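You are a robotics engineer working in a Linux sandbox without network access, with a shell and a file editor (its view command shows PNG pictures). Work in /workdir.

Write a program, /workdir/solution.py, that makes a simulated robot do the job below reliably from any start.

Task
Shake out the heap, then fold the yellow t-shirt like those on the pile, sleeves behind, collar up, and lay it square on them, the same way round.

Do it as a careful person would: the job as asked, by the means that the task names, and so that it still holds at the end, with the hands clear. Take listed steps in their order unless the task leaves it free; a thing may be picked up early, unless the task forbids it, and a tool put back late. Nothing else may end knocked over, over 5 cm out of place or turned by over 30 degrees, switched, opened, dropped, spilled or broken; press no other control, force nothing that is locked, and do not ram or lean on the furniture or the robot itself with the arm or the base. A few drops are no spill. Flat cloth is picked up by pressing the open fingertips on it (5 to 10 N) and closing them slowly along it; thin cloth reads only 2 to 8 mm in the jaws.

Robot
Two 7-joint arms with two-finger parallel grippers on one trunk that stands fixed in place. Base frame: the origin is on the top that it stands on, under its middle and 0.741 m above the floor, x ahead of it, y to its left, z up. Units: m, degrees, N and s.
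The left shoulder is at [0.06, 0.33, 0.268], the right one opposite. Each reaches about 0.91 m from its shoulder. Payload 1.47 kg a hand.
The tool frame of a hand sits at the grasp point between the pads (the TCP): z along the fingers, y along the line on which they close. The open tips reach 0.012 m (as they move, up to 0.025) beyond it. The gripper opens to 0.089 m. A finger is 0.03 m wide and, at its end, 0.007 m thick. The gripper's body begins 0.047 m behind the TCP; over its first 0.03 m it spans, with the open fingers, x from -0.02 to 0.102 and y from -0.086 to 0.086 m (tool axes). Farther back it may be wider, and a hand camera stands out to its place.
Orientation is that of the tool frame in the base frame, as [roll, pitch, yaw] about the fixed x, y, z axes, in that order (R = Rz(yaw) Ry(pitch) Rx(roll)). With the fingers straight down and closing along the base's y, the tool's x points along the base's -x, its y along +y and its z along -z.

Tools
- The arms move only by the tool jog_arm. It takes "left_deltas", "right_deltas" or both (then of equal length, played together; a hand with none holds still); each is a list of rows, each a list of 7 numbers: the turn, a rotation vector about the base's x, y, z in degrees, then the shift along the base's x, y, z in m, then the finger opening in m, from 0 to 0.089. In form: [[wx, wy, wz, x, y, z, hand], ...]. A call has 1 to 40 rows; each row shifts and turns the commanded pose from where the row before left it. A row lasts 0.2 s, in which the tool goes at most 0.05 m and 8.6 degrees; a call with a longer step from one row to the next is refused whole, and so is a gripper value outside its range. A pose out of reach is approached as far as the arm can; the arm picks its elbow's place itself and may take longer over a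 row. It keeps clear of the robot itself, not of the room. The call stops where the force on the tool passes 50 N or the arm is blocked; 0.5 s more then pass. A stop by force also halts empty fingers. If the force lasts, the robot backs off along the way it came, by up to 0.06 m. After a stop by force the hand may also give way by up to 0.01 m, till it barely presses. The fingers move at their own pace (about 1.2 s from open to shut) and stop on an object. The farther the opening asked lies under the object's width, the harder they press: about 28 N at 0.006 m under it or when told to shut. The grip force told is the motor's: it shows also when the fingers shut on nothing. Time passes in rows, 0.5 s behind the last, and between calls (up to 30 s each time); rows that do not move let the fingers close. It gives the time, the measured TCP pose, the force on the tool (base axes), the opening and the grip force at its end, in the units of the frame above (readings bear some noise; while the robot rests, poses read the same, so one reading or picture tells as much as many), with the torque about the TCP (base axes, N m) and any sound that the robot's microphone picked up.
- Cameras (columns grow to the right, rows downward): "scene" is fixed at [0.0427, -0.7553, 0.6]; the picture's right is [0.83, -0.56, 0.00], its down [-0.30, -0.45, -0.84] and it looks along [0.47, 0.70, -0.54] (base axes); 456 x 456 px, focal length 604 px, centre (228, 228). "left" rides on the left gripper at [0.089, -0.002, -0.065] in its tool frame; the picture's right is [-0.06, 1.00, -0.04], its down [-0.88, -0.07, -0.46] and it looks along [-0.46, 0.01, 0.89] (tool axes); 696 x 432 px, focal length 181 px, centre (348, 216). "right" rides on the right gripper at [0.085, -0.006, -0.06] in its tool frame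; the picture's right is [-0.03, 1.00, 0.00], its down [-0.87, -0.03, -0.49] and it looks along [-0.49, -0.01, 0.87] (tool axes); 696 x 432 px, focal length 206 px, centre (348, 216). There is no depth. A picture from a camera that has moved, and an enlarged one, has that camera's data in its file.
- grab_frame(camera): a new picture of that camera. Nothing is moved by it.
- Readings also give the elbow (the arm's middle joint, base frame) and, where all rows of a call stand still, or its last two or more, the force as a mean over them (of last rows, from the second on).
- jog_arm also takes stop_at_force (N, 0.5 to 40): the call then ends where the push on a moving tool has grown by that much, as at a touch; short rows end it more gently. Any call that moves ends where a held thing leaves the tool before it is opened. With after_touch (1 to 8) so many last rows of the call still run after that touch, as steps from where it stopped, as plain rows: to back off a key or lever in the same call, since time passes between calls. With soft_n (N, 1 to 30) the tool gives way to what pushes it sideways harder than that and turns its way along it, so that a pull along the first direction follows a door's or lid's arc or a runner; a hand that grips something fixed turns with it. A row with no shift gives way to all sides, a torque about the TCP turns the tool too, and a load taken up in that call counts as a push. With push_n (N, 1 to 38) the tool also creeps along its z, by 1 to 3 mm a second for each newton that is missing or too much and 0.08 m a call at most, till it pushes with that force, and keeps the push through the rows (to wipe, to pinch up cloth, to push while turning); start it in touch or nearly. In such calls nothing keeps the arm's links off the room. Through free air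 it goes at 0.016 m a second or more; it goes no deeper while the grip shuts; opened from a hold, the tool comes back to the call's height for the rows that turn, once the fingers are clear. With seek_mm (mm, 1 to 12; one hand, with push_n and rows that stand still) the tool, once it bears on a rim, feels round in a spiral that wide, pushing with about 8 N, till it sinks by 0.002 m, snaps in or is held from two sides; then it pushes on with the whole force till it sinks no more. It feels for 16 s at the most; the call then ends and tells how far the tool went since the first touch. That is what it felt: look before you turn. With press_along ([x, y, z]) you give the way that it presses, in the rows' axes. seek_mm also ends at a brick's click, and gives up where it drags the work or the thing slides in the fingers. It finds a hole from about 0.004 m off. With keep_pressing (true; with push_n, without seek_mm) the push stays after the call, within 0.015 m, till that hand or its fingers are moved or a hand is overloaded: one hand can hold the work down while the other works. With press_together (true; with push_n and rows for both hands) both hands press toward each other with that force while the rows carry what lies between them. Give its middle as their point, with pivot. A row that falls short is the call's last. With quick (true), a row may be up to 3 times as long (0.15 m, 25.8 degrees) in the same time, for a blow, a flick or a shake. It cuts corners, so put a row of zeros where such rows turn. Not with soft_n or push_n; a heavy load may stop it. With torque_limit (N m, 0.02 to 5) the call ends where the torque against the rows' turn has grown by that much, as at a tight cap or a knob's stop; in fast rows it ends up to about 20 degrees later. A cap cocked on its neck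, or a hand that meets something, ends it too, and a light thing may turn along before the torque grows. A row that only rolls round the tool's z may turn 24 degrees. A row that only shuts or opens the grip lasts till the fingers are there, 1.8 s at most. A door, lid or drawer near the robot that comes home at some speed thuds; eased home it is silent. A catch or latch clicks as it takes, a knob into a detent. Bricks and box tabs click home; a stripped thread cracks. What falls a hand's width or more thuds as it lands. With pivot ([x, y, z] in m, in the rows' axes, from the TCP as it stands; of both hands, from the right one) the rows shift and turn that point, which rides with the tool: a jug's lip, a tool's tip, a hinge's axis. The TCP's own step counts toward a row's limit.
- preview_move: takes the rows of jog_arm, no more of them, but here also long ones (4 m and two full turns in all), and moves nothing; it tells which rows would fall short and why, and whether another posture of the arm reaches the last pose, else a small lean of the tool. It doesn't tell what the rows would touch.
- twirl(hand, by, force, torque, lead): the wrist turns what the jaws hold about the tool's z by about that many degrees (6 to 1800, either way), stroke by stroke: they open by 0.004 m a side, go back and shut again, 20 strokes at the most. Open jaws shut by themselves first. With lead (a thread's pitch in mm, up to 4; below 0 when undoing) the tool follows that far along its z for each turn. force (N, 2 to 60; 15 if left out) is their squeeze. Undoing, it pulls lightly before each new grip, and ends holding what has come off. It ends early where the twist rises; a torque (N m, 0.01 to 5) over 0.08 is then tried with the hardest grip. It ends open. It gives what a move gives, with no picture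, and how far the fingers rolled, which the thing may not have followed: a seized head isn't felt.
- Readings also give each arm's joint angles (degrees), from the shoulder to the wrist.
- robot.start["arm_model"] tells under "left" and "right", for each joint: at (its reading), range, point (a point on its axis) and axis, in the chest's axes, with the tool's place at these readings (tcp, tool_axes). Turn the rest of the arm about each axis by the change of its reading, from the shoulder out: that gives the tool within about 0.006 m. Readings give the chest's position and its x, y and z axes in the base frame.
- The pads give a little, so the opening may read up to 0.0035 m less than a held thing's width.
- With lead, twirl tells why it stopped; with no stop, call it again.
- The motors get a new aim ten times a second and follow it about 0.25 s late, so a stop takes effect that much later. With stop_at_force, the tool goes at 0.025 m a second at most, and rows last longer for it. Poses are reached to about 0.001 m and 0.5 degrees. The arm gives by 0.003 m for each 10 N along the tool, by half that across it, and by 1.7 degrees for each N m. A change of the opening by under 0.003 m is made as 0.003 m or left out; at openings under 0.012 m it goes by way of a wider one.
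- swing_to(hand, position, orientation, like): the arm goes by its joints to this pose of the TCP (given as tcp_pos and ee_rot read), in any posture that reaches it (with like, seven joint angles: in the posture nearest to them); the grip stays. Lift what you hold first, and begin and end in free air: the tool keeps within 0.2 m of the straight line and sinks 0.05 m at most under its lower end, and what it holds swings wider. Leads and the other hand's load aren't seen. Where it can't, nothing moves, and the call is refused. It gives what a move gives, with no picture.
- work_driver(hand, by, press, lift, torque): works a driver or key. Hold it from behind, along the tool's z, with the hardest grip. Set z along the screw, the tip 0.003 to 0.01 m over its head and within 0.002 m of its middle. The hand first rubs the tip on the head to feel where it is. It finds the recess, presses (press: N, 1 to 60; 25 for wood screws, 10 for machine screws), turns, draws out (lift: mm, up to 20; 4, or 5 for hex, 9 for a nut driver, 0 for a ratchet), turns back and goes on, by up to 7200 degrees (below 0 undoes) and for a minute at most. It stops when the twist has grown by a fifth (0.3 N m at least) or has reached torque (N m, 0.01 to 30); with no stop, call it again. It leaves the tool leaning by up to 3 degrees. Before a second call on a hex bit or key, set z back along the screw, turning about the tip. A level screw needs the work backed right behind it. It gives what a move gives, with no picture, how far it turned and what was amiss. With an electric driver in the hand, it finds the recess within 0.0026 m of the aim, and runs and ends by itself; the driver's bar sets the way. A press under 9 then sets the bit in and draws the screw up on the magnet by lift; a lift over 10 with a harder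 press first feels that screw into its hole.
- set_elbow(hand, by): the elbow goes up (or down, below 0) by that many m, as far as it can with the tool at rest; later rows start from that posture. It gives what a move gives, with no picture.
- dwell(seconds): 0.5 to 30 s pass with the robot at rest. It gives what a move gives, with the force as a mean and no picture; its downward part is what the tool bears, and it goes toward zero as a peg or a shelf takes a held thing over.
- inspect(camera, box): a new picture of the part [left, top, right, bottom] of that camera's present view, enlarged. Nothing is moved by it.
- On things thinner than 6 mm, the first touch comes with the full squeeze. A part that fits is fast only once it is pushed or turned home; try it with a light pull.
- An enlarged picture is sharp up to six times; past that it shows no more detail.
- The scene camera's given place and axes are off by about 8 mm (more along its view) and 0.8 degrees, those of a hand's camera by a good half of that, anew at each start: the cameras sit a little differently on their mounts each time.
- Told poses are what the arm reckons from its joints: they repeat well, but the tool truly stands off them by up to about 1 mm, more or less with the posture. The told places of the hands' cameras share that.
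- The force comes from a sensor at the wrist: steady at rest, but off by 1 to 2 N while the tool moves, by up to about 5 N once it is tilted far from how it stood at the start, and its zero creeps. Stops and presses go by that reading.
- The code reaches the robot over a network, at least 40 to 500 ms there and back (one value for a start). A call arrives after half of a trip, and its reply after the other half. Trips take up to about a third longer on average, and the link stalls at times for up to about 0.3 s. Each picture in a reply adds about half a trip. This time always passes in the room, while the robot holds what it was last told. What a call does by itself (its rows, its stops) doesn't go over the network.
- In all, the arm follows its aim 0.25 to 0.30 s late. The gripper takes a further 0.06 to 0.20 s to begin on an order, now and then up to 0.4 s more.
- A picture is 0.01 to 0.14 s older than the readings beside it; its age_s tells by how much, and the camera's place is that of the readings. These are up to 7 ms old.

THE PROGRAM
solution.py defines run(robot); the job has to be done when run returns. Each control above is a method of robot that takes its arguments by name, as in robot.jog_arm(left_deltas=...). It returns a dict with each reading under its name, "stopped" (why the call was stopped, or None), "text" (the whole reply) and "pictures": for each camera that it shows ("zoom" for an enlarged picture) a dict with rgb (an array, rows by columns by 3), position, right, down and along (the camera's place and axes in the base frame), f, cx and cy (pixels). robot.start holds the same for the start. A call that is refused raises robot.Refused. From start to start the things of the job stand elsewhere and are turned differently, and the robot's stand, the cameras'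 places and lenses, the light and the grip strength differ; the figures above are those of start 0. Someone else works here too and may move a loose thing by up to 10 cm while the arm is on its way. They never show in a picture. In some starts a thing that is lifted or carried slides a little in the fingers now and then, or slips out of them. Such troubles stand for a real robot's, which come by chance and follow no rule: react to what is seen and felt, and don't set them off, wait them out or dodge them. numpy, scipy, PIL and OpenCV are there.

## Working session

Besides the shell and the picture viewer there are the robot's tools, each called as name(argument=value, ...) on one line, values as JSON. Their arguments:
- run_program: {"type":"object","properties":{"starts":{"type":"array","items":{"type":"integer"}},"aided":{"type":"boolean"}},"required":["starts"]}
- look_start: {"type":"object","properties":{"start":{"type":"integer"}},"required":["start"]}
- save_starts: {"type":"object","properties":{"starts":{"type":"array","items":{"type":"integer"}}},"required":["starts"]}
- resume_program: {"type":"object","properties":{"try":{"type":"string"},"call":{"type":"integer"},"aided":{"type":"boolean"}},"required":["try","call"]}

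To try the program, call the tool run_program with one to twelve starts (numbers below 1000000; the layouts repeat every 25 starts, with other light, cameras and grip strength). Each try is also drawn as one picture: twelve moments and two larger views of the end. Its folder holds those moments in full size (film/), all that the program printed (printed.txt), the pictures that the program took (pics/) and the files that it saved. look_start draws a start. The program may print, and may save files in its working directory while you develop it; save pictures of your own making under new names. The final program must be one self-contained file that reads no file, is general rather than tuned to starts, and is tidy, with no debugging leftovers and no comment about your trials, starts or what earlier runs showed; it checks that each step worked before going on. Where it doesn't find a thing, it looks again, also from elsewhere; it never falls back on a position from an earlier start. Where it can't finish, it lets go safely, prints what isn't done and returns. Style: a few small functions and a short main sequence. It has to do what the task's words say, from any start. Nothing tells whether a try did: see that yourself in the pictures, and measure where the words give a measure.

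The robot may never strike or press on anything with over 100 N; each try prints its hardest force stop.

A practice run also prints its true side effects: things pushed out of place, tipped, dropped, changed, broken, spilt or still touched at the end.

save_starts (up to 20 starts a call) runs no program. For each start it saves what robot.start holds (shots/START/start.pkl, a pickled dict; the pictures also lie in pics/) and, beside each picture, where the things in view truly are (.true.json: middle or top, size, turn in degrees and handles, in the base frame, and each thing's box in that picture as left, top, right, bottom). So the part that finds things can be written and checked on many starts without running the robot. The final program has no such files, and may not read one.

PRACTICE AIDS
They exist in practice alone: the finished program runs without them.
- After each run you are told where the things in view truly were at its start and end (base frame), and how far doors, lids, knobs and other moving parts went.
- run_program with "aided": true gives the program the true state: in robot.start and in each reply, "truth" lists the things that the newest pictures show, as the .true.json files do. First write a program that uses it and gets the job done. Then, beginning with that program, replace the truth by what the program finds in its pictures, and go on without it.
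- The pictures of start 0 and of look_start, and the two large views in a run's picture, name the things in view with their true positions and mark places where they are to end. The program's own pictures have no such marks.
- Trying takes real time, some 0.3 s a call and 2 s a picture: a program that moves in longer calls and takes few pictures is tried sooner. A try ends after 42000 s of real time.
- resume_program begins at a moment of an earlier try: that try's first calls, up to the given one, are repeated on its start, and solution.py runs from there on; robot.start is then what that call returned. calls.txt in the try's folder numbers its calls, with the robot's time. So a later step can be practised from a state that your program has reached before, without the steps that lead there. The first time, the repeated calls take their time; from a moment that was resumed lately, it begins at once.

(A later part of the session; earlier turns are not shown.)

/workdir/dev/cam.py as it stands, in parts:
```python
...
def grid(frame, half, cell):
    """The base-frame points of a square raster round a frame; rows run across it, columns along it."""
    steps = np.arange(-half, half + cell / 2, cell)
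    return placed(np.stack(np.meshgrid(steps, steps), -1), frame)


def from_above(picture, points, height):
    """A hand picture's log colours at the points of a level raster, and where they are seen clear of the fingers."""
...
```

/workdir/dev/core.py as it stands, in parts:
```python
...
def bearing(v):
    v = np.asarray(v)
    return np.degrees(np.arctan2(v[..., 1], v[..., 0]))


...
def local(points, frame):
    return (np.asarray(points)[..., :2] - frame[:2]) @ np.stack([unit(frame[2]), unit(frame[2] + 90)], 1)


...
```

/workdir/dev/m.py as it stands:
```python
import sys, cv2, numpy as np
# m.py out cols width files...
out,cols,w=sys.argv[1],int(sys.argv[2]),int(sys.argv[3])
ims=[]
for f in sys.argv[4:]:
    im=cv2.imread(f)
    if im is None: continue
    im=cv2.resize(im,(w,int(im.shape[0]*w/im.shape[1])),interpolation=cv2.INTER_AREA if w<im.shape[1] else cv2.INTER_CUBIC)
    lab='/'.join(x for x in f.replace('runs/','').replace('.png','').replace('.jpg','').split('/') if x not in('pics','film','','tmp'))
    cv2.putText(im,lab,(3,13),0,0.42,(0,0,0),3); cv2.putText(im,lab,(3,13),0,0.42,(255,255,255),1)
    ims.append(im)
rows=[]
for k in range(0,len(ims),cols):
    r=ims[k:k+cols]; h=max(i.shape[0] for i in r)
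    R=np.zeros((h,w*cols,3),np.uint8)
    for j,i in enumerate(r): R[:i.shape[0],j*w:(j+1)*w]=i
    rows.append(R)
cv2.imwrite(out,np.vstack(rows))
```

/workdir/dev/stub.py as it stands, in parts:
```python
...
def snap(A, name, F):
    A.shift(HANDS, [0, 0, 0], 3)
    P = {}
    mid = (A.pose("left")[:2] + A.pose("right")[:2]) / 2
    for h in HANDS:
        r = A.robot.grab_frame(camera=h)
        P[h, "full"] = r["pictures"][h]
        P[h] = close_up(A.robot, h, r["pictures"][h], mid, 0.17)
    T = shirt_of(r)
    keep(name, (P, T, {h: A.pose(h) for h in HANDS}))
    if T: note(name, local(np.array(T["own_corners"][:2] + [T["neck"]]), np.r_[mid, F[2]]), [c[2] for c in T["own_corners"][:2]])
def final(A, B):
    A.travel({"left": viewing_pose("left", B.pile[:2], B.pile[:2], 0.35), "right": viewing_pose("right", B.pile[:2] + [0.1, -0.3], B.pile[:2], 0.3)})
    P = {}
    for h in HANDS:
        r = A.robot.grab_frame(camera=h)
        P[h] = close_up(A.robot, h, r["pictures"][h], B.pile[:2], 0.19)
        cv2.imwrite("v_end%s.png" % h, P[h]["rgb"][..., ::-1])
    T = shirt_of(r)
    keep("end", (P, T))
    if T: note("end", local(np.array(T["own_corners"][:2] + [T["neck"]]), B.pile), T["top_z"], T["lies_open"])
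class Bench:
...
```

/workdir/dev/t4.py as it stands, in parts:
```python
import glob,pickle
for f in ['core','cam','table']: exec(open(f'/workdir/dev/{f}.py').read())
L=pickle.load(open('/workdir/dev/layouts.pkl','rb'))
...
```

View /tmp/a.png

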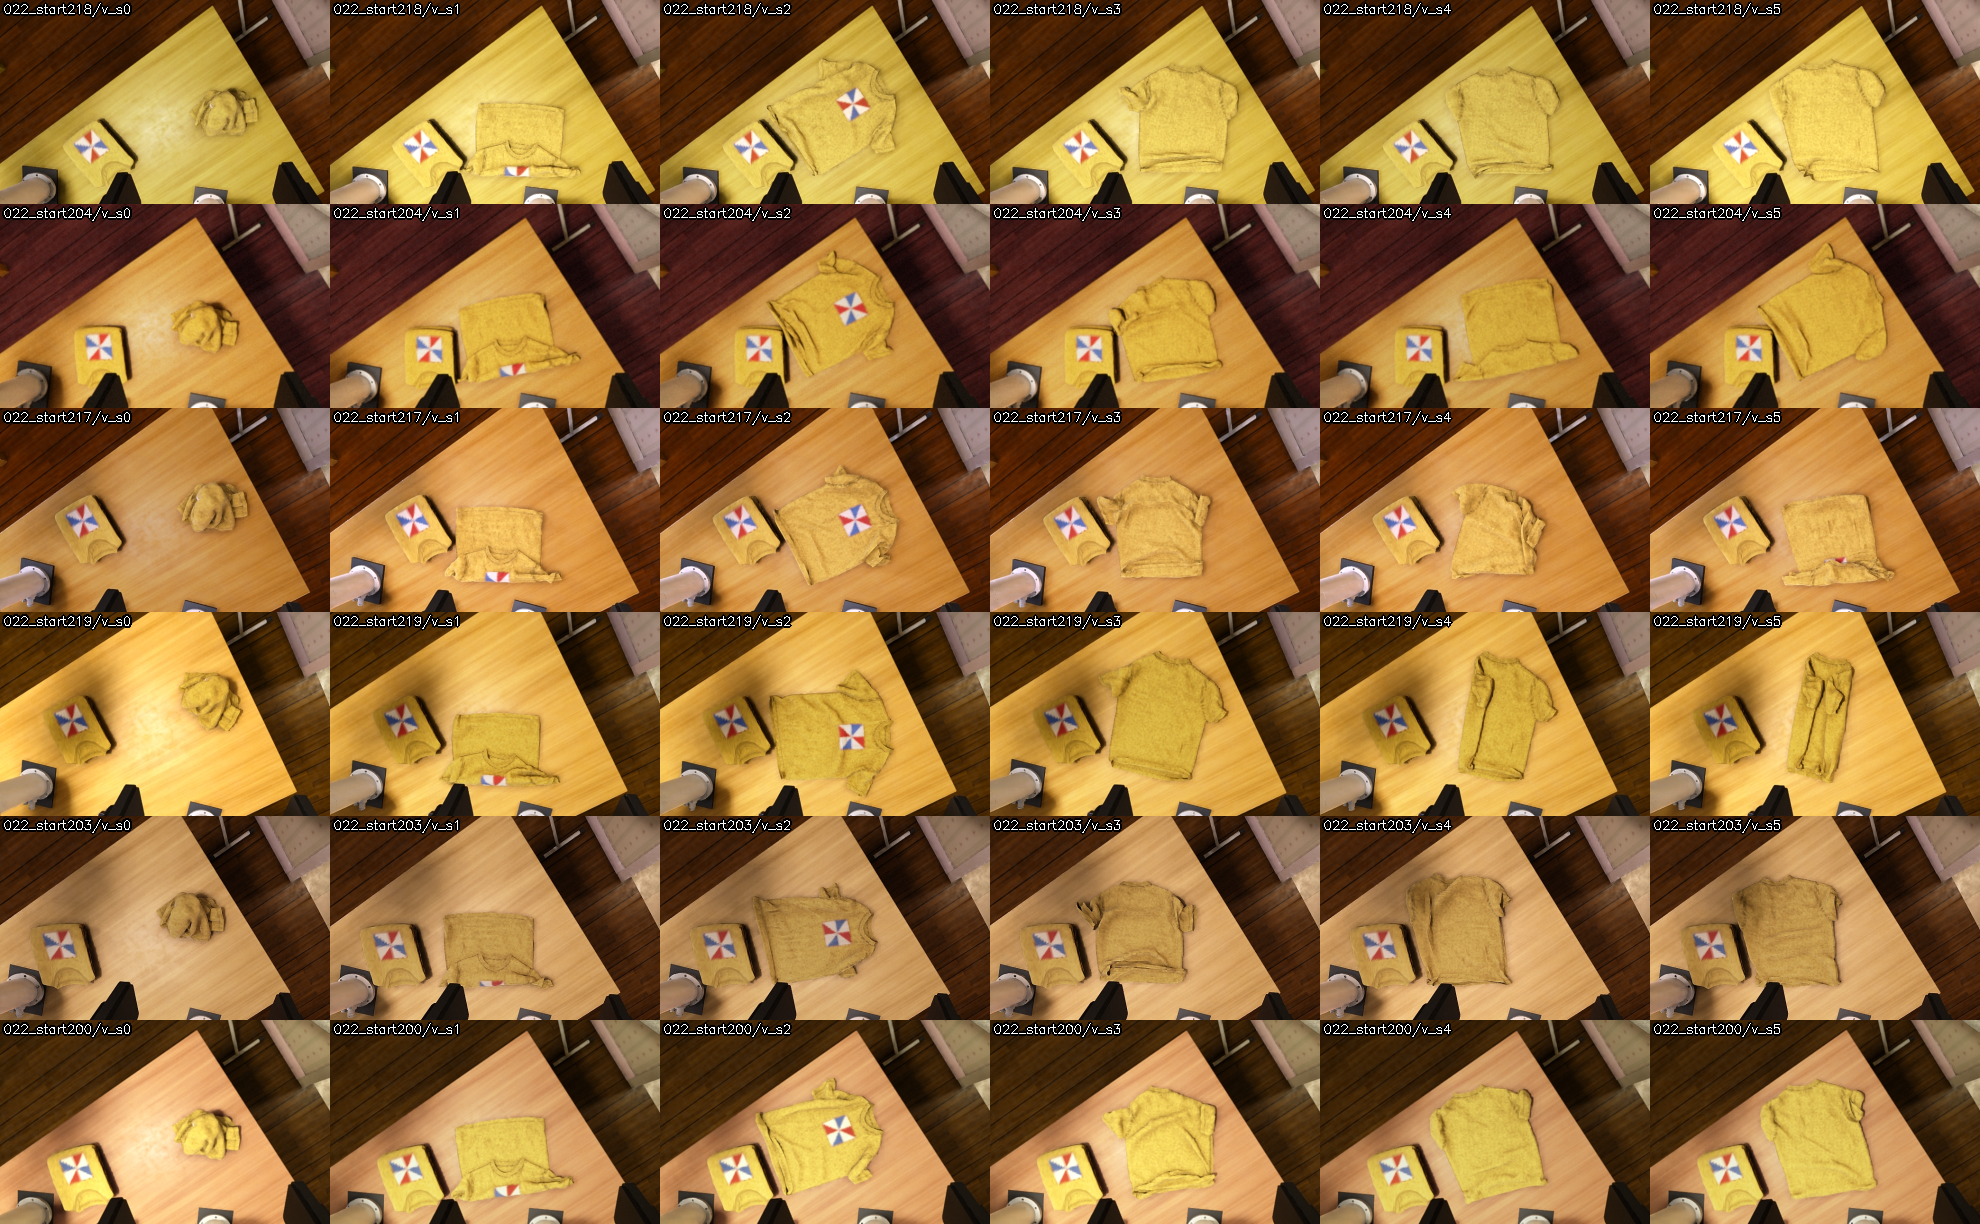

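```bash
cd /workdir && cat > dev/o.py <<'E'
# o.py out cols half cell run:name[:hand] ... ortho views round the shirt
import sys,pickle
for f in ['core','cam']: exec(open(f'/workdir/dev/{f}.py').read())
out,cols,half,cell=sys.argv[1],int(sys.argv[2]),float(sys.argv[3]),float(sys.argv[4])
ims=[]; C={}
for a in sys.argv[5:]:
    run,name,*hand=a.split(':')
    if run not in C: C={run:pickle.load(open(f'/workdir/runs/{run}/d.pkl','rb'))}
    D=C[run]
    if name not in D: continue
    P,T=D[name][:2]; T0=T
    hem=np.array(T0['own_corners'][:2])[:,:2].mean(0); ang=bearing(np.array(T0['neck'][:2])-hem)
    if name=='end': ang=bearing(hem-T['centre'][:2])
    F=np.r_[T['centre'][:2],ang-90]
    G=grid(F,half,cell)[::-1]
    h=hand[0] if hand else 'right'
    c,seen=from_above(P.get((h,'tight'),P[h]),G,0.005)
    im=np.clip(np.exp(c)-12,0,255).astype(np.uint8)[...,::-1].copy()
    for p in T['own_corners']+[T['neck']]:
        q=local(np.array(p),F); cv2.circle(im,(int((q[0]+half)/cell),int((half-q[1])/cell)),2,(0,0,255),-1)
    for k in np.arange(-half,half,0.05): cv2.line(im,(int((k+half)/cell),0),(int((k+half)/cell),5),(0,0,0)); cv2.line(im,(0,int((k+half)/cell)),(5,int((k+half)/cell)),(0,0,0))
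    cv2.putText(im,a+' %.2f'%T['lies_open'],(8,20),0,0.45,(255,255,255)); ims.append(im)
while len(ims)%cols: ims.append(0*ims[0])
cv2.imwrite(out,np.vstack([np.hstack(ims[k:k+cols]) for k in range(0,len(ims),cols)]))
E
python3 dev/o.py /tmp/a.png 4 0.27 0.0012 022_start{218,204,217,219,203,200}:s{2,3}; sed -n 1,200p runs/022_start200/log.txt | cut -c1-260 | sed -n 14,60p
```

```text
s0 {'name': 'yellow t-shirt', 'centre': [0.413, -0.262, 0.031], 'corners': [[0.367, -0.381, 0.007], [0.455, -0.362, 0.0], [0.43, -0.141, 0.002], [0.375, -0.156, 0.002]], 'top_z': 0.11, 'own_corners': [[0.353, -0.211, 0.0], [0.411, -0.255, 0.0], [0.382, -0.368,
s0 0.2 None None
open [0.202, -0.212, 15.0] 1
jog 6 {'quick': True} 2s t=41.4 ('l', [0.425, -0.169, 0.158, -87.4, -0.222], [-0.4, 0.2, -0.3], 0.0397, [24, 37, 41, 80, -25, 71, -19]) ('r', [0.381, -0.368, 0.159, -102.4, 0.01], [-0.2, -0.2, -0.1], 0.04, [-7, -25, 0, 149, 0, 56, 95])
jog 6 {} 22s t=46.5 ('l', [0.426, -0.169, 0.008, -87.4, -0.028], [-0.3, 0.2, 0.3], 0.0397, [53, 42, 0, 89, 0, 48, -33]) ('r', [0.382, -0.369, 0.008, -102.5, 0.01], [0.0, 0.0, 0.4], 0.04, [-8, -2, 1, 158, 0, 23, 95])
jog 3 {'push_n': 7} 22s t=47.7 ('l', [0.427, -0.17, 0.004, -87.4, 0.083], [-0.9, 1.7, 6.5], 0.0397, [53, 42, 0, 89, 0, 47, -33]) ('r', [0.383, -0.369, 0.002, -102.5, 0.308], [-0.1, -0.2, 3.9], 0.0403, [-8, 0, 1, 158, 0, 21, 95])
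jog 4 {'push_n': 7} 24s t=49.1 ('l', [0.427, -0.171, 0.004, -87.4, 0.111], [-1.3, 2.0, 7.5], 0.04, [53, 43, 0, 89, 0, 47, -33]) ('r', [0.384, -0.369, 0.001, -102.501, 0.507], [0.6, -0.7, 5.7], 0.0403, [-8, 0, 1, 159, 0, 21, 95])
jog 7 {'push_n': 7} 53s t=51.7 ('l', [0.427, -0.172, 0.005, -87.199, 0.528], [-2.0, 0.3, 7.1], 0.0043, [53, 42, 0, 89, 0, 47, -33]) ('r', [0.385, -0.37, 0.003, -102.299, 0.389], [1.0, -0.1, 7.6], 0.0043, [-8, 0, 1, 158, 0, 21, 95])
jog 14 {} 61s t=55.1 ('l', [0.389, -0.056, 0.514, -74.987, 0.665], [0.0, 0.0, -0.5], 0.0041, [48, 11, 1, 52, 0, 105, -25]) ('r', [0.386, -0.261, 0.515, -89.9, -0.196], [0.2, 0.1, -0.5], 0.0041, [-3, -13, 11, 76, 2, 116, 98])
jog 3 {} 19s t=56.4 ('l', [0.389, -0.056, 0.514, -74.987, 0.691], [-0.1, -0.1, -0.4], 0.0041, [48, 11, 1, 53, 0, 105, -25]) ('r', [0.387, -0.261, 0.515, -89.9, -0.196], [-0.2, -0.2, -0.2], 0.0041, [-3, -13, 11, 76, 2, 116, 98])
jog 4 {} 23s t=57.8 ('l', [0.39, -0.043, 0.514, -74.969, 2.06], [-0.2, -0.1, -0.2], 0.0041, [47, 8, 1, 56, 0, 104, -26]) ('r', [0.387, -0.274, 0.515, -89.9, -0.197], [0.0, 0.1, -0.2], 0.0041, [-3, -13, 9, 77, 2, 116, 96])
jog 4 {} 25s t=59.2 ('l', [0.389, -0.029, 0.514, -74.949, 3.48], [-0.3, 0.1, -0.2], 0.0041, [46, 5, 1, 60, 0, 103, -27]) ('r', [0.386, -0.287, 0.515, -89.9, -0.198], [0.1, 0.1, -0.4], 0.0041, [-4, -14, 8, 77, 2, 116, 95])
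jog 4 {} 25s t=60.6 ('l', [0.39, -0.017, 0.514, -74.929, 4.626], [-0.2, -0.1, -0.1], 0.0041, [45, 3, 0, 62, 0, 102, -28]) ('r', [0.386, -0.3, 0.515, -89.9, -0.199], [0.0, -0.1, -0.3], 0.0041, [-4, -14, 7, 77, 2, 116, 93])
jog 4 {} 25s t=62.0 ('l', [0.39, -0.003, 0.514, -74.907, 6.0], [-0.2, -0.1, -0.1], 0.0041, [44, 1, 0, 65, 1, 102, -30]) ('r', [0.386, -0.313, 0.515, -89.9, -0.2], [0.0, 0.1, -0.3], 0.0041, [-5, -14, 6, 78, 1, 116, 91])
jog 4 {} 26s t=63.4 ('l', [0.39, 0.009, 0.514, -74.886, 7.24], [-0.3, -0.4, -0.1], 0.0041, [43, 0, 0, 67, 1, 101, -31]) ('r', [0.386, -0.327, 0.516, -89.9, -0.2], [0.0, 0.0, -0.2], 0.0041, [-5, -14, 4, 77, 1, 116, 89])
jog 4 {} 23s t=64.8 ('l', [0.39, 0.022, 0.514, -74.862, 8.594], [-0.1, -0.1, -0.3], 0.0041, [43, -2, -1, 70, 1, 101, -32]) ('r', [0.386, -0.339, 0.516, -89.9, -0.2], [-0.2, 0.4, -0.3], 0.0041, [-6, -14, 3, 78, 1, 116, 87])
jog 4 {} 23s t=66.2 ('l', [0.391, 0.035, 0.514, -74.838, 9.741], [-0.4, -0.6, -0.5], 0.0041, [42, -4, -1, 72, 1, 101, -33]) ('r', [0.385, -0.352, 0.515, -89.9, -0.2], [-0.1, 0.4, -0.2], 0.0041, [-7, -14, 2, 78, 0, 116, 85])
jog 4 {} 30s t=67.7 ('l', [0.391, 0.048, 0.514, -74.811, 10.747], [-0.2, -1.0, -0.1], 0.0041, [41, -6, -2, 74, 1, 101, -35]) ('r', [0.385, -0.365, 0.515, -89.9, -0.199], [0.1, 0.7, -0.3], 0.0041, [-7, -14, 1, 77, 0, 116, 83])
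jog 8 {'quick': True} 49s t=69.9 ('l', [0.391, 0.048, 0.514, -74.8, 10.83], [-0.2, -0.8, -0.1], 0.0041, [44, -6, -4, 74, 1, 101, -34]) ('r', [0.385, -0.365, 0.516, -89.9, -0.099], [0.1, 1.1, -0.6], 0.0041, [-8, -14, 1, 77, 0, 116, 83])
jog 12 {} 85s t=72.9 ('l', [0.603, 0.109, 0.459, -59.854, -0.206], [0.0, -0.7, 0.2], 0.0041, [29, 21, -11, 49, 4, 96, -39]) ('r', [0.71, -0.29, 0.459, -74.752, -0.283], [-0.1, 0.7, -0.5], 0.0041, [0, 24, 6, 49, -3, 83, 79])
jog 3 {} 14s t=74.1 ('l', [0.603, 0.109, 0.459, -59.966, -0.236], [0.1, -0.8, 0.0], 0.0041, [29, 21, -11, 49, 4, 96, -39]) ('r', [0.709, -0.29, 0.459, -74.844, -0.253], [-0.3, 0.8, -0.3], 0.0041, [0, 24, 6, 49, -3, 83, 79])
jog 21 {} 56s t=79.8 ('l', [0.159, -0.011, 0.008, -60.001, 0.559], [0.8, 0.3, 3.5], 0.0041, [58, 2, 15, 153, -2, 23, 15]) ('r', [0.266, -0.411, 0.007, -75.0, 0.22], [-0.2, 1.0, 0.1], 0.0041, [-16, -23, -6, 178, -6, 24, 57])
jog 7 {} 12s t=81.8 ('l', [0.159, -0.01, 0.105, -60.0, 0.412], [-0.5, 0.1, 0.1], 0.0351, [58, -14, 15, 149, 5, 44, 9]) ('r', [0.266, -0.41, 0.105, -75.0, 0.28], [-0.2, -0.4, 0.2], 0.0348, [-15, -48, -6, 172, -5, 56, 58])
jog 6 {'quick': True} 1s t=83.6 ('l', [0.389, 0.229, 0.549, -17.185, 21.9], [0.0, 0.4, 0.2], 0.0887, [38, -30, -10, 92, -9, 95, 8]) ('r', [0.411, -0.26, 0.55, 11.122, 23.499], [0.3, -0.2, 0.4], 0.0887, [17, -28, -2, 93, -3, 92, 2])
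s1 {'name': 'yellow t-shirt', 'centre': [0.275, -0.17, 0.006], 'corners': [[0.253, -0.416, 0.012], [0.474, -0.287, 0.0], [0.407, 0.019, 0.001], [0.155, 0.016, 0.012]], 'top_z': 0.033, 'own_corners': [[0.407, 0.019, 0.001], [0.474, -0.287, 0.0], [0.26, -0.402, 
s1 0.62 [0.449, -0.132, -167.65] None
hem [0.301, 0.063, -67.5] 1 3.183
jog 6 {'quick': True} 2s t=88.0 ('l', [0.4, 0.004, 0.161, 87.4, 0.132], [-0.5, 0.3, 0.2], 0.0325, [27, 3, 17, 121, 0, 56, 131]) ('r', [0.461, -0.276, 0.16, 102.101, -0.414], [-0.3, -0.3, 0.0], 0.0319, [36, -10, -28, 134, -5, 55, -89])
jog 6 {} 3s t=91.1 ('l', [0.401, 0.005, 0.008, 87.401, -0.338], [-0.4, 0.2, 0.4], 0.0325, [31, 20, 11, 127, -7, 33, 136]) ('r', [0.461, -0.276, 0.008, 102.1, -0.015], [-0.1, -0.2, 0.1], 0.0319, [12, 10, -4, 142, 1, 27, -95])
jog 3 {'push_n': 7} 7s t=92.3 ('l', [0.401, 0.004, 0.002, 87.401, -0.197], [-1.0, 0.9, 3.2], 0.0325, [32, 20, 11, 127, -8, 32, 137]) ('r', [0.461, -0.275, 0.002, 102.1, -0.015], [-0.7, -0.6, 4.4], 0.0319, [11, 11, -4, 142, 2, 26, -96])
jog 4 {'push_n': 7} 10s t=93.8 ('l', [0.402, 0.004, 0.002, 87.301, -0.272], [-1.4, 1.6, 6.5], 0.0328, [32, 21, 11, 127, -8, 32, 136]) ('r', [0.462, -0.275, 0.002, 102.1, -0.115], [-1.9, -0.4, 6.7], 0.0325, [11, 11, -3, 142, 2, 26, -96])
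jog 5 {'push_n': 7} 14s t=95.5 ('l', [0.402, 0.003, 0.002, 87.9, -0.066], [-1.8, 2.0, 8.4], 0.0041, [32, 21, 11, 127, -7, 31, 137]) ('r', [0.462, -0.275, 0.002, 102.5, -0.108], [-1.5, -0.8, 6.4], 0.0041, [11, 11, -3, 142, 1, 26, -96])
jog 14 {} 31s t=99.7 ('l', [0.388, -0.016, 0.516, 75.074, 0.687], [-0.2, 0.3, -0.3], 0.0041, [33, 9, 17, 52, -3, 110, 123]) ('r', [0.389, -0.304, 0.516, 90.301, 0.178], [-0.1, 0.0, -0.1], 0.0032, [9, -13, -3, 77, -1, 116, -84])
jog 8 {'quick': True} 15s t=102.2 ('l', [0.388, -0.016, 0.516, 74.578, 0.591], [-0.2, 0.2, -0.1], 0.0041, [32, 10, 18, 52, -4, 110, 123]) ('r', [0.389, -0.304, 0.516, 90.301, 0.277], [0.1, 0.2, 0.0], 0.0032, [10, -14, -3, 77, -1, 116, -84])
jog 14 {} 24s t=105.6 ('l', [0.613, -0.316, 0.459, 7.799, 0.13], [0.0, 0.4, 0.4], 0.0035, [38, 42, 20, 50, -23, 28, 68]) ('r', [0.349, -0.425, 0.459, 22.4, -0.044], [0.1, -0.2, -0.1], 0.0032, [-7, -25, -7, 98, -2, 107, -36])
jog 3 {} 8s t=106.8 ('l', [0.612, -0.316, 0.458, 7.857, 0.209], [-0.1, 0.4, 0.0], 0.0035, [38, 42, 20, 50, -23, 28, 68]) ('r', [0.349, -0.425, 0.459, 22.4, -0.044], [0.1, 0.2, -0.2], 0.0032, [-7, -25, -7, 98, -2, 107, -36])
jog 21 {} 41s t=111.7 ('l', [0.437, 0.109, 0.008, 7.5, -0.035], [0.0, -0.1, 0.9], 0.0035, [9, 15, 19, 135, -10, 30, 45]) ('r', [0.172, -0.001, 0.007, 22.3, -0.216], [0.3, -0.3, 0.8], 0.0032, [-23, -18, 100, 151, 38, 30, 21])
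jog 7 {} 9s t=113.7 ('l', [0.437, 0.109, 0.106, 7.5, -0.035], [-0.4, 0.3, 0.2], 0.0348, [7, 1, 22, 132, 0, 45, 38]) ('r', [0.173, -0.001, 0.105, 22.4, -0.075], [-0.1, 0.0, 0.1], 0.0351, [7, -31, 63, 148, 35, 53, 21])
jog 6 {'quick': True} 2s t=116.3 ('l', [0.39, 0.23, 0.55, -17.17, 21.801], [-0.5, 0.2, 0.6], 0.0887, [8, -29, 4, 92, 3, 95, -3]) ('r', [0.41, -0.259, 0.55, 10.946, 23.901], [0.1, -0.2, 0.1], 0.0887, [-7, -30, 9, 93, 8, 92, -6])
s2 {'name': 'yellow t-shirt', 'centre': [0.384, -0.116, 0.005], 'corners': [[0.266, -0.302, 0.004], [0.594, -0.132, 0.006], [0.45, 0.116, 0.022], [0.165, -0.008, 0.007]], 'top_z': 0.035, 'own_corners': [[0.453, 0.109, 0.015], [0.168, -0.011, 0.014], [0.26, -0.
s2 0.79 [0.307, 0.057, -67.166] True
hem [0.202, -0.212, 15.0] 1 0.951
jog 6 {'quick': True} 3s t=122.2 ('l', [0.183, -0.017, 0.161, 23.0, 0.087], [-0.4, 0.5, 0.4], 0.0319, [-7, -50, 66, 137, 46, 74, 55]) ('r', [0.447, 0.095, 0.161, 22.9, -0.182], [0.2, 0.0, -0.4], 0.0319, [16, 26, 38, 94, -18, 65, 36])
jog 6 {} 4s t=129.3 ('l', [0.183, -0.016, 0.008, 22.8, -0.011], [-0.3, 0.3, 0.6], 0.0319, [54, 4, 15, 150, -3, 25, 95]) ('r', [0.446, 0.095, 0.008, 22.9, -0.181], [0.0, -0.1, 0.4], 0.0319, [46, 34, 1, 102, -1, 42, 25])
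jog 3 {'push_n': 7} 9s t=130.5 ('l', [0.183, -0.016, 0.002, 22.8, -0.111], [-1.1, 2.1, 7.5], 0.0325, [55, 5, 14, 150, -4, 24, 96]) ('r', [0.446, 0.097, 0.003, 23.0, 0.036], [-1.3, 0.0, 6.8], 0.0325, [46, 35, 1, 102, -1, 42, 25])
jog 5 {'push_n': 7} 15s t=132.1 ('l', [0.183, -0.017, 0.002, 23.2, 0.093], [0.0, 1.7, 7.1], 0.0035, [54, 5, 15, 150, -3, 24, 96]) ('r', [0.448, 0.097, 0.004, 23.2, -0.042], [-0.1, -0.1, 7.7], 0.0041, [46, 35, 1, 102, -1, 42, 25])
jog 21 {} 41s t=137.0 ('l', [0.39, -0.016, 0.516, -89.875, 0.472], [-0.3, 0.1, 0.0], 0.0035, [55, 10, -12, 52, 2, 110, -45]) ('r', [0.388, -0.305, 0.514, -90.0, 0.008], [-0.1, -0.1, -0.1], 0.0035, [20, -14, -12, 78, -3, 116, 97])
```

View /tmp/a.png

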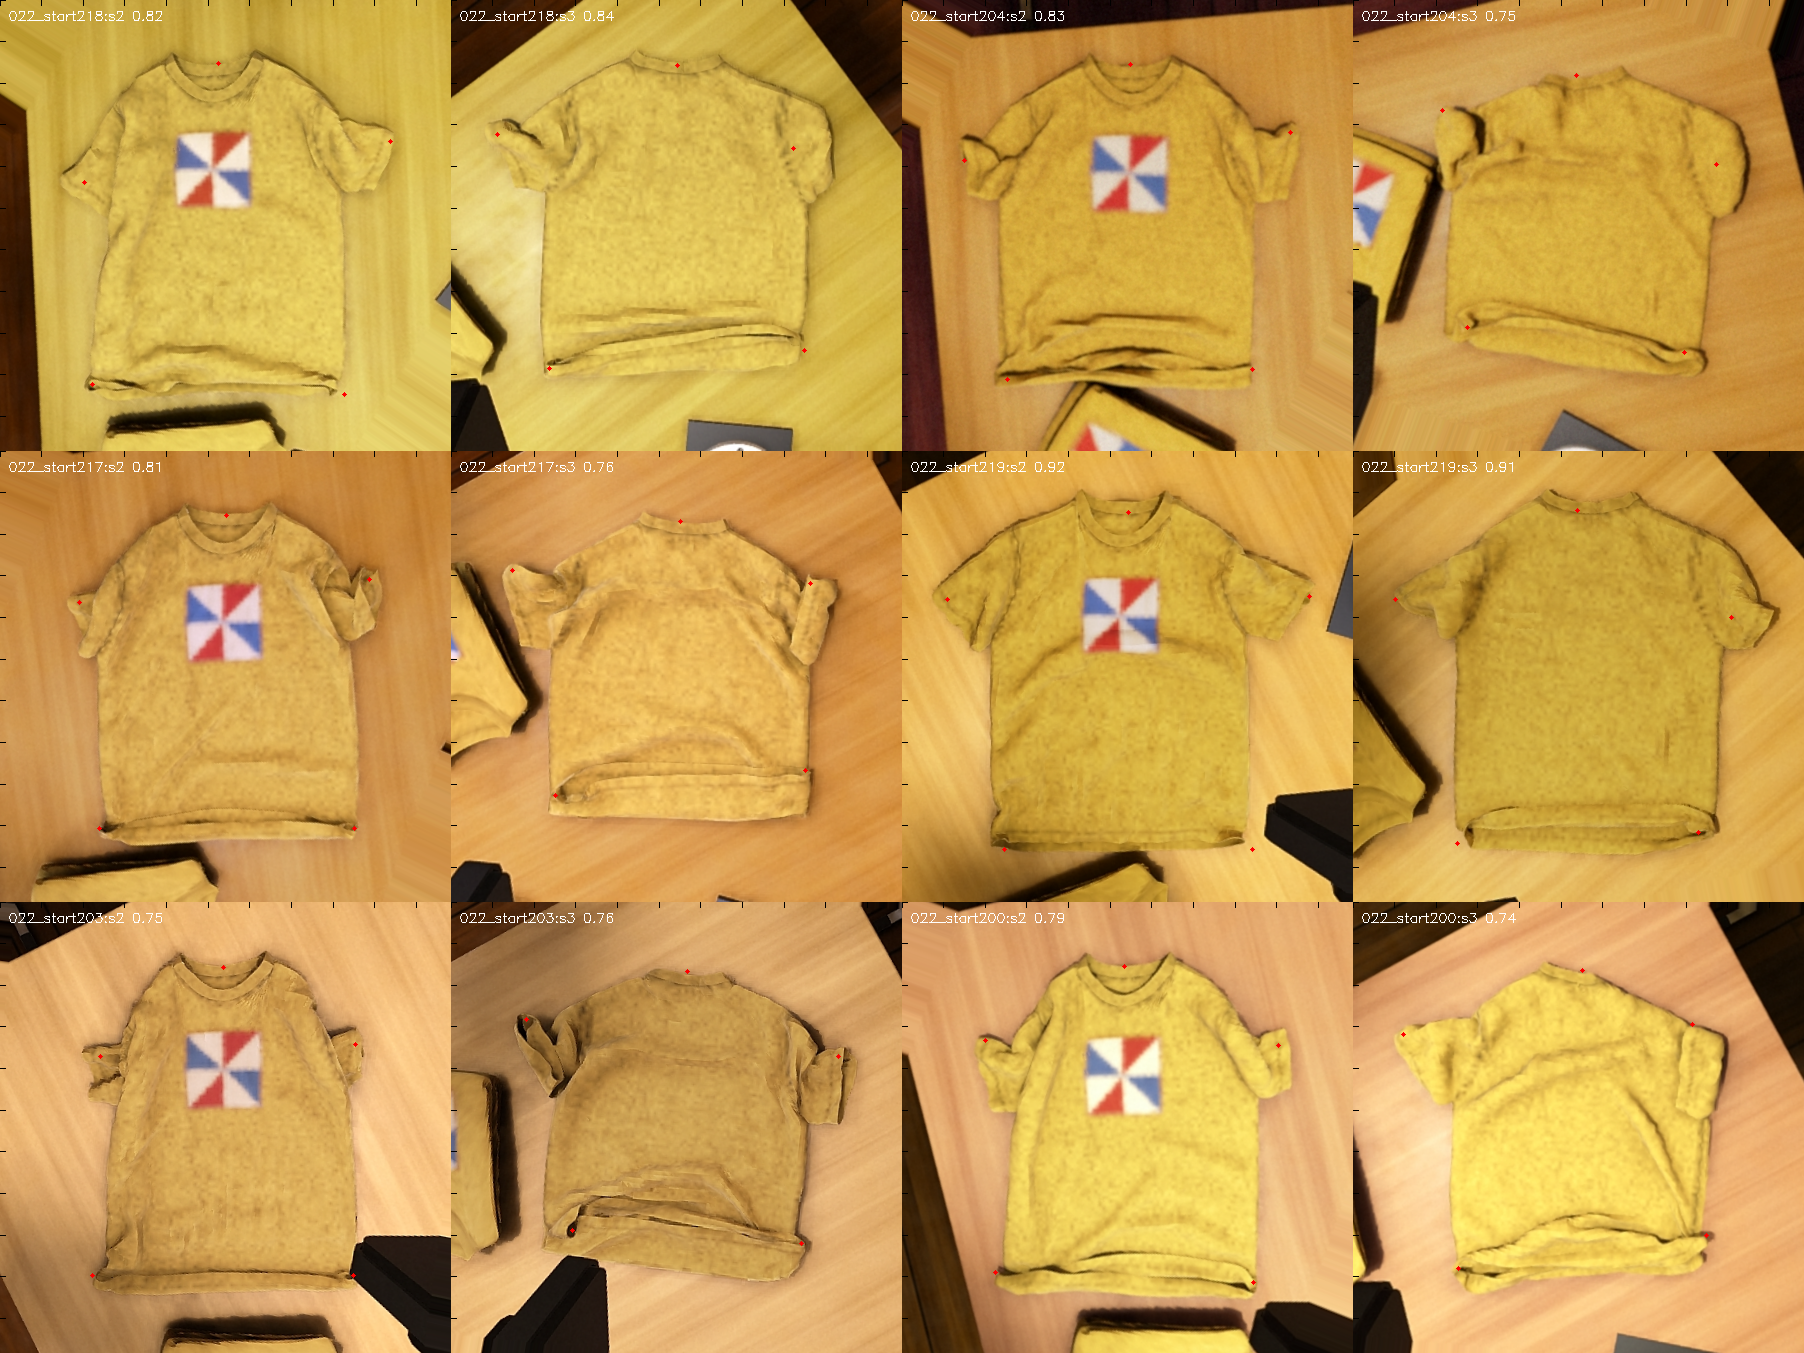

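```bash
cd /workdir && sed -n '/^def lay/,/^def run/p' runs/016_start25/solution.py | head -90; grep -h -E "^(a|b|c) " runs/016_*/printed.txt runs/017_*/printed.txt | cut -c1-150 | head -40
```

```text
a 0.63 0.031
b 0.93 0.035
c 0.7 0.038
a 0.63 0.039
b 0.94 0.038
c 0.72 0.038
a 0.63 0.042
b 0.88 0.03
c 0.71 0.035
a 0.64 0.031
b 0.94 0.033
c 0.75 0.031
a 0.61 0.046
b 0.82 0.041
c 0.69 0.042
a 0.63 0.031
b 0.94 0.037
c 0.75 0.028
a 0.63 0.038
b 0.83 0.044
c 0.87 0.035
a 0.63 0.031
b 0.89 0.036
c 0.73 0.036
```

```bash
cd /workdir && sed -n '/^def run/,$p' runs/016_start25/solution.py | head -100; python3 dev/o.py /tmp/a.png 4 0.27 0.0012 01{6,7}_start{0,25,50,75,100,125}:b
```

```text
def run(robot):
    try: job(robot)
    except AssertionError as e: print('abort', e.__traceback__.tb_next.tb_lineno)

def job(robot):
    A = Arms(robot)
    V = START // 25 % 6
    T, Z = flatten(A, V)
    assert T["lies_open"] > 0.8
    F = frame_of(T)
    for k, side in enumerate((1, -1)):
        C = local(np.array(T["own_corners"]), F) * [1, side]
        hem, cuff = C[:2][C[:2, 1].argmax()] + [0.008, -0.004], C[2:][C[2:, 1].argmax()]
        if V % 2: cuff = cuff + [0.025, -0.005]
        paths = []
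        for p in (hem, cuff):
            d = p[1] - 0.088
            assert d > 0.03
            paths.append(placed((np.array([[p[0], p[1], 0.002], [p[0], 0.088 + 0.5 * d, 0.6 * d], [p[0], 0.088, 0.8 * d], [p[0], 0.088 - 0.5 * d, 0.55 * d], [p[0], 0.088 - d, 0.01]]) + Z) * [1, side, 1], F))
        paths, cost = shared_out(paths)
        print("side", np.round(hem, 3), np.round(cuff, 3), round(float(cost), 2))
        fold(A, paths)
        T = look(A, "cd"[k], placed([0.2, 0], F))
    if V < 3:
        fold(A, both([[0.006, 0.065, 0.005], [0.1, 0.065, 0.12], [0.195, 0.065, 0.16], [0.29, 0.065, 0.11], [0.385, 0.065, 0.018]] + Z, F), 0.03)
    else:
        fold(A, both([[0.395, 0.065, 0.005], [0.3, 0.065, 0.12], [0.195, 0.065, 0.17], [0.09, 0.065, 0.11], [-0.015, 0.065, 0.016]] + Z, F), 0.03)
    T = look(A, "e", placed([0.2, 0], F))Traceback (most recent call last):
  File "/workdir/dev/o.py", line 8, in <module>
    if run not in C: C={run:pickle.load(open(f'/workdir/runs/{run}/d.pkl','rb'))}
                                        ~~~~^^^^^^^^^^^^^^^^^^^^^^^^^^^^^^^^^^^
FileNotFoundError: [Errno 2] No such file or directory: '/workdir/runs/016_start0/d.pkl'
```

View /tmp/a.png

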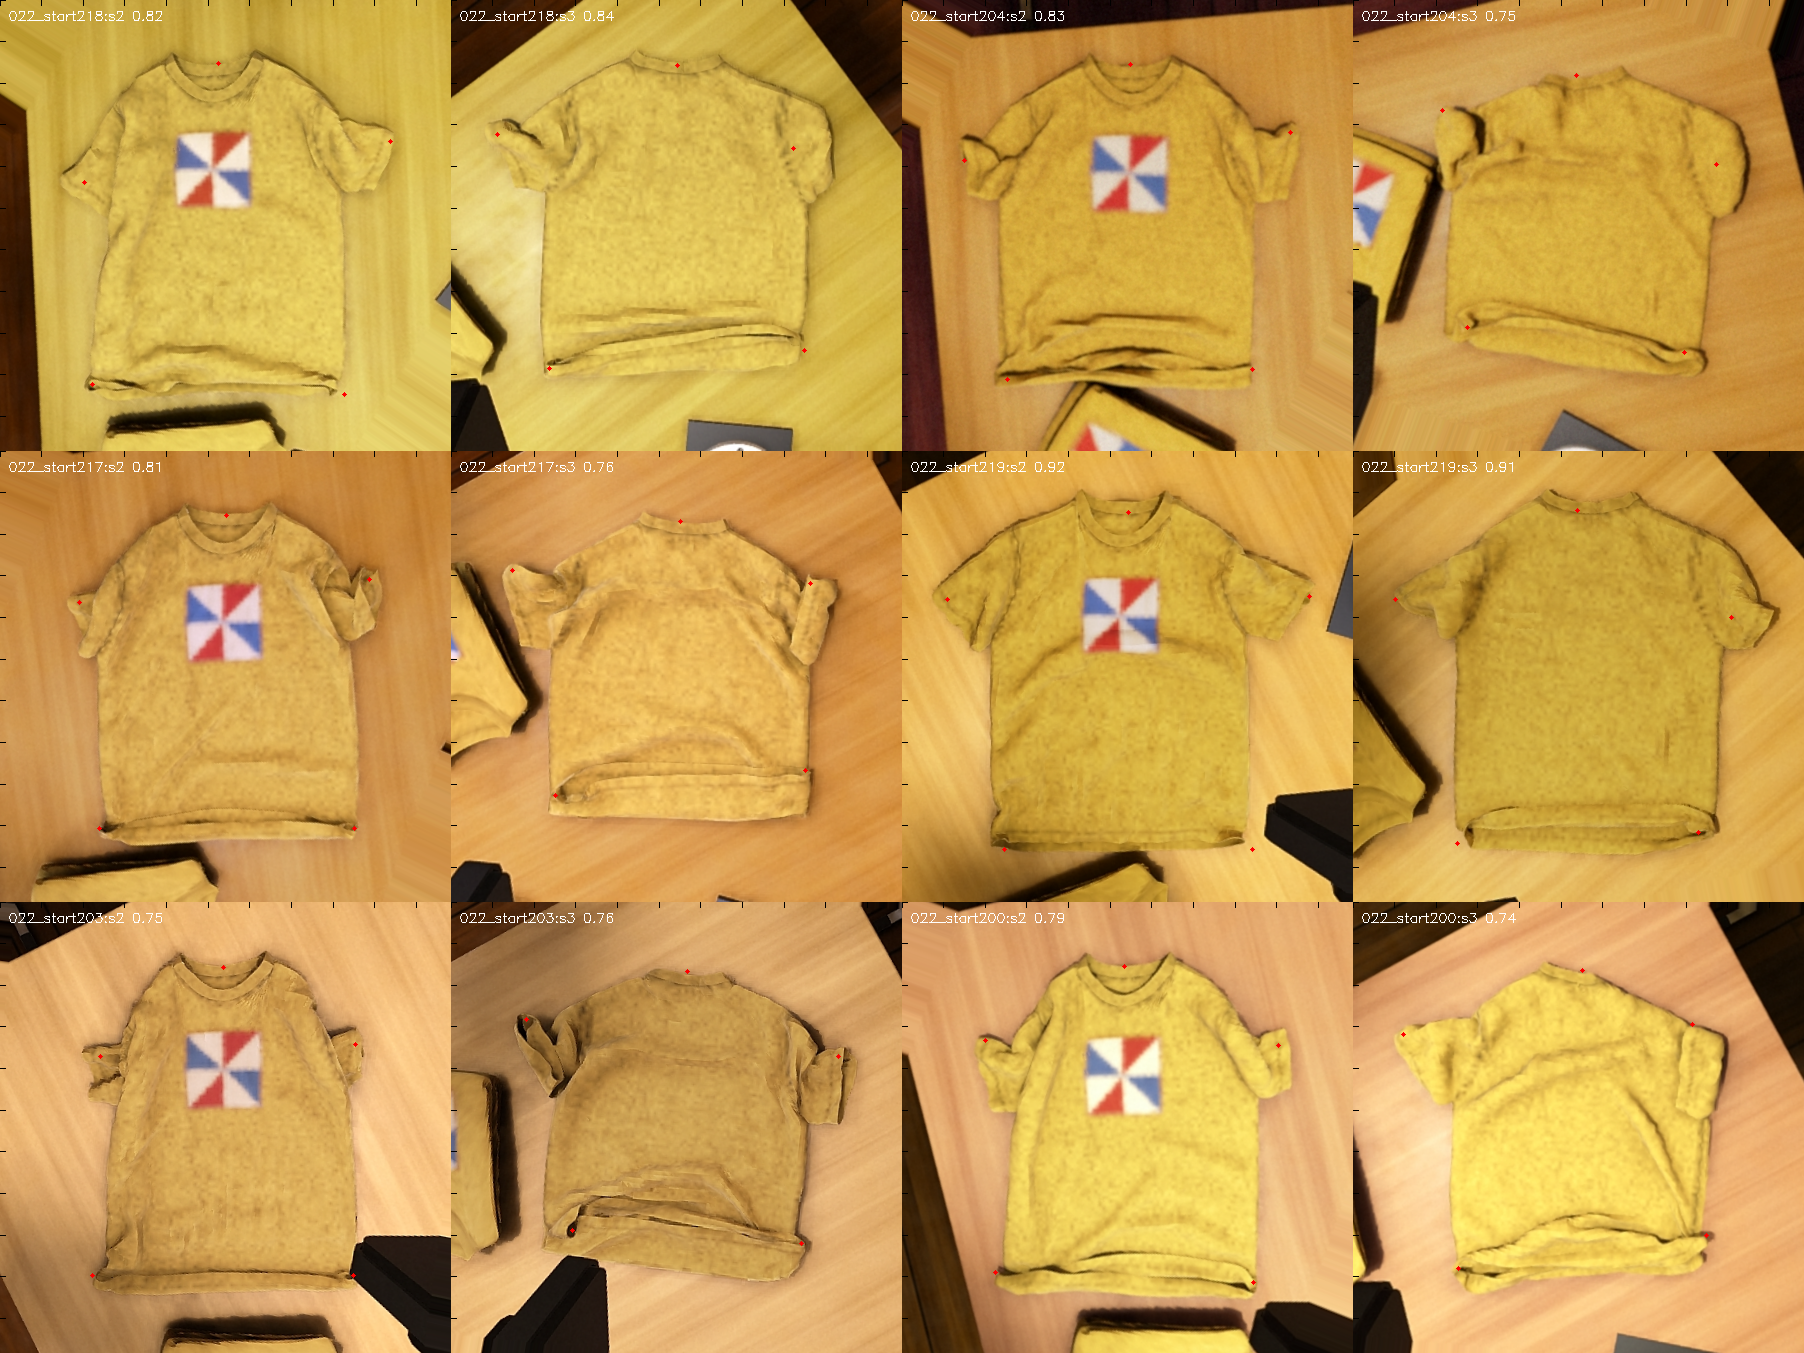

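```bash
cd /workdir && sed -n '/^def flatten/,/^def /p' runs/016_start25/solution.py | head -60; ls runs/016_start25 runs/017_start25; python3 dev/m.py /tmp/a.png 3 560 runs/016_start{0,100,25,75}/v_b*.png
```

```text
def flatten(A, V):
    A.opening.update(dict.fromkeys(HANDS, 0.0))
    A.travel({"right": np.array([0.3, -0.42, 0.03, -20, 0])})
    A.move({"right": np.array([0.3, -0.42, 0.02, -20, 0])})
    A.press(["right"], 8)
    z = A.pose("right")[2]
    print("z", z)
    Z = np.array([0, 0, z])
    for k in range(3):
        d = 0.01 * (k + 0.3) * unit(78)
        if A.pinch({"left": np.r_[[0.428, -0.162] - d, z + 0.006, 75, 0], "right": np.array([0.392, -0.366, z + 0.011, -100, 0])}, 0.04): break
        print("miss"); A.release(HANDS)
    print([A.reading[h + "_width"] for h in HANDS])
    F = np.array([0.61, -0.21, 182.0])
    up = posed(both([[0.2, 0.105, 0.12], [0.15, 0.205, 0.38]] + Z, F))
    up["left"][:, 3], up["right"][:, 3] = 70, -110
    A.follow(up)
    shake(A)
    way = posed(both([[0.07, 0.205, 0.33], [0.15, 0.205, 0.25], [0.36, 0.205, 0.04], [0.40, 0.205, 0.012]] + Z, F))
    way["left"][:, 3], way["right"][:, 3] = 70, -110
    A.follow(way)
    A.release(HANDS)
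    T = look(A, "a", placed([0.2, 0], F))
    assert T["lies_open"] > 0.5
    hem = np.array(T["own_corners"][:2])[:, :2]
    half = norm(hem[0] - hem[1]) / 2 - 0.004
    F1 = frame_of(T)
    F1[2] += wrap(2 * (bearing(hem[0] - hem[1]) + 90 - F1[2])) / 2
    pick = both([[0.004, half, 0.002], [0.02, half, 0.15]] + Z, F1)
    F = np.array([0.59, -0.215, 168.0])
    s0 = [0.42, 0.45, 0.48][V % 3]
    lay = both([[0.25, half, 0.52], [s0, half, 0.46], [s0 - 0.09, half, 0.40], [0.04, half, 0.04], [0.0, half, 0.008]] + Z, F, False)
    poses = posed({h: np.vstack([pick[h], lay[h]]) for h in HANDS})
    assert A.pinch({h: p[0] for h, p in poses.items()}, 0.036)
    A.follow({h: p[1:3] for h, p in poses.items()})
    shake(A)
    A.follow({h: p[3:4] for h, p in poses.items()})
    A.shift(HANDS, [0, 0, 0], rows=3)
    A.robot.grab_frame(camera="scene")
    A.follow({h: p[4:] for h, p in poses.items()}, step=0.035 if V < 3 else 0.048)
    A.release(HANDS)
    return look(A, "b", placed([0.2, 0], F)), Z

def run(robot):
runs/016_start25:
calls.txt
d.pkl
film
film.png
log.txt
pics
printed.txt
solution.py
v_a.png
v_b.png
v_c.png
v_d.png
v_e.png

runs/017_start25:
calls.txt
d.pkl
film
film.png
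log.txt
pics
printed.txt
solution.py
v_a.png
v_b.png
v_c.png
v_d.png
v_e.png[ WARN:0@0.005] global loadsave.cpp:275 findDecoder imread_('runs/016_start0/v_b*.png'): can't open/read file: check file path/integrity
[ WARN:0@0.005] global loadsave.cpp:275 findDecoder imread_('runs/016_start100/v_b*.png'): can't open/read file: check file path/integrity
[ WARN:0@0.015] global loadsave.cpp:275 findDecoder imread_('runs/016_start75/v_b*.png'): can't open/read file: check file path/integrity
```

```bash
cd /workdir && grep -E "^b " runs/01[4-7]_*/printed.txt | cut -c1-100; L=$(grep -lE "^b " runs/01[67]_*/printed.txt | sed 's#runs/##;s#/printed.txt#:b#'); python3 dev/o.py /tmp/a.png 4 0.27 0.0012 $L
```

```text
runs/016_start25/printed.txt:b 0.93 0.035
runs/016_start50/printed.txt:b 0.94 0.038
runs/017_start0/printed.txt:b 0.88 0.03
runs/017_start100/printed.txt:b 0.94 0.033
runs/017_start125/printed.txt:b 0.82 0.041
runs/017_start25/printed.txt:b 0.94 0.037
runs/017_start50/printed.txt:b 0.83 0.044
runs/017_start75/printed.txt:b 0.89 0.036
```

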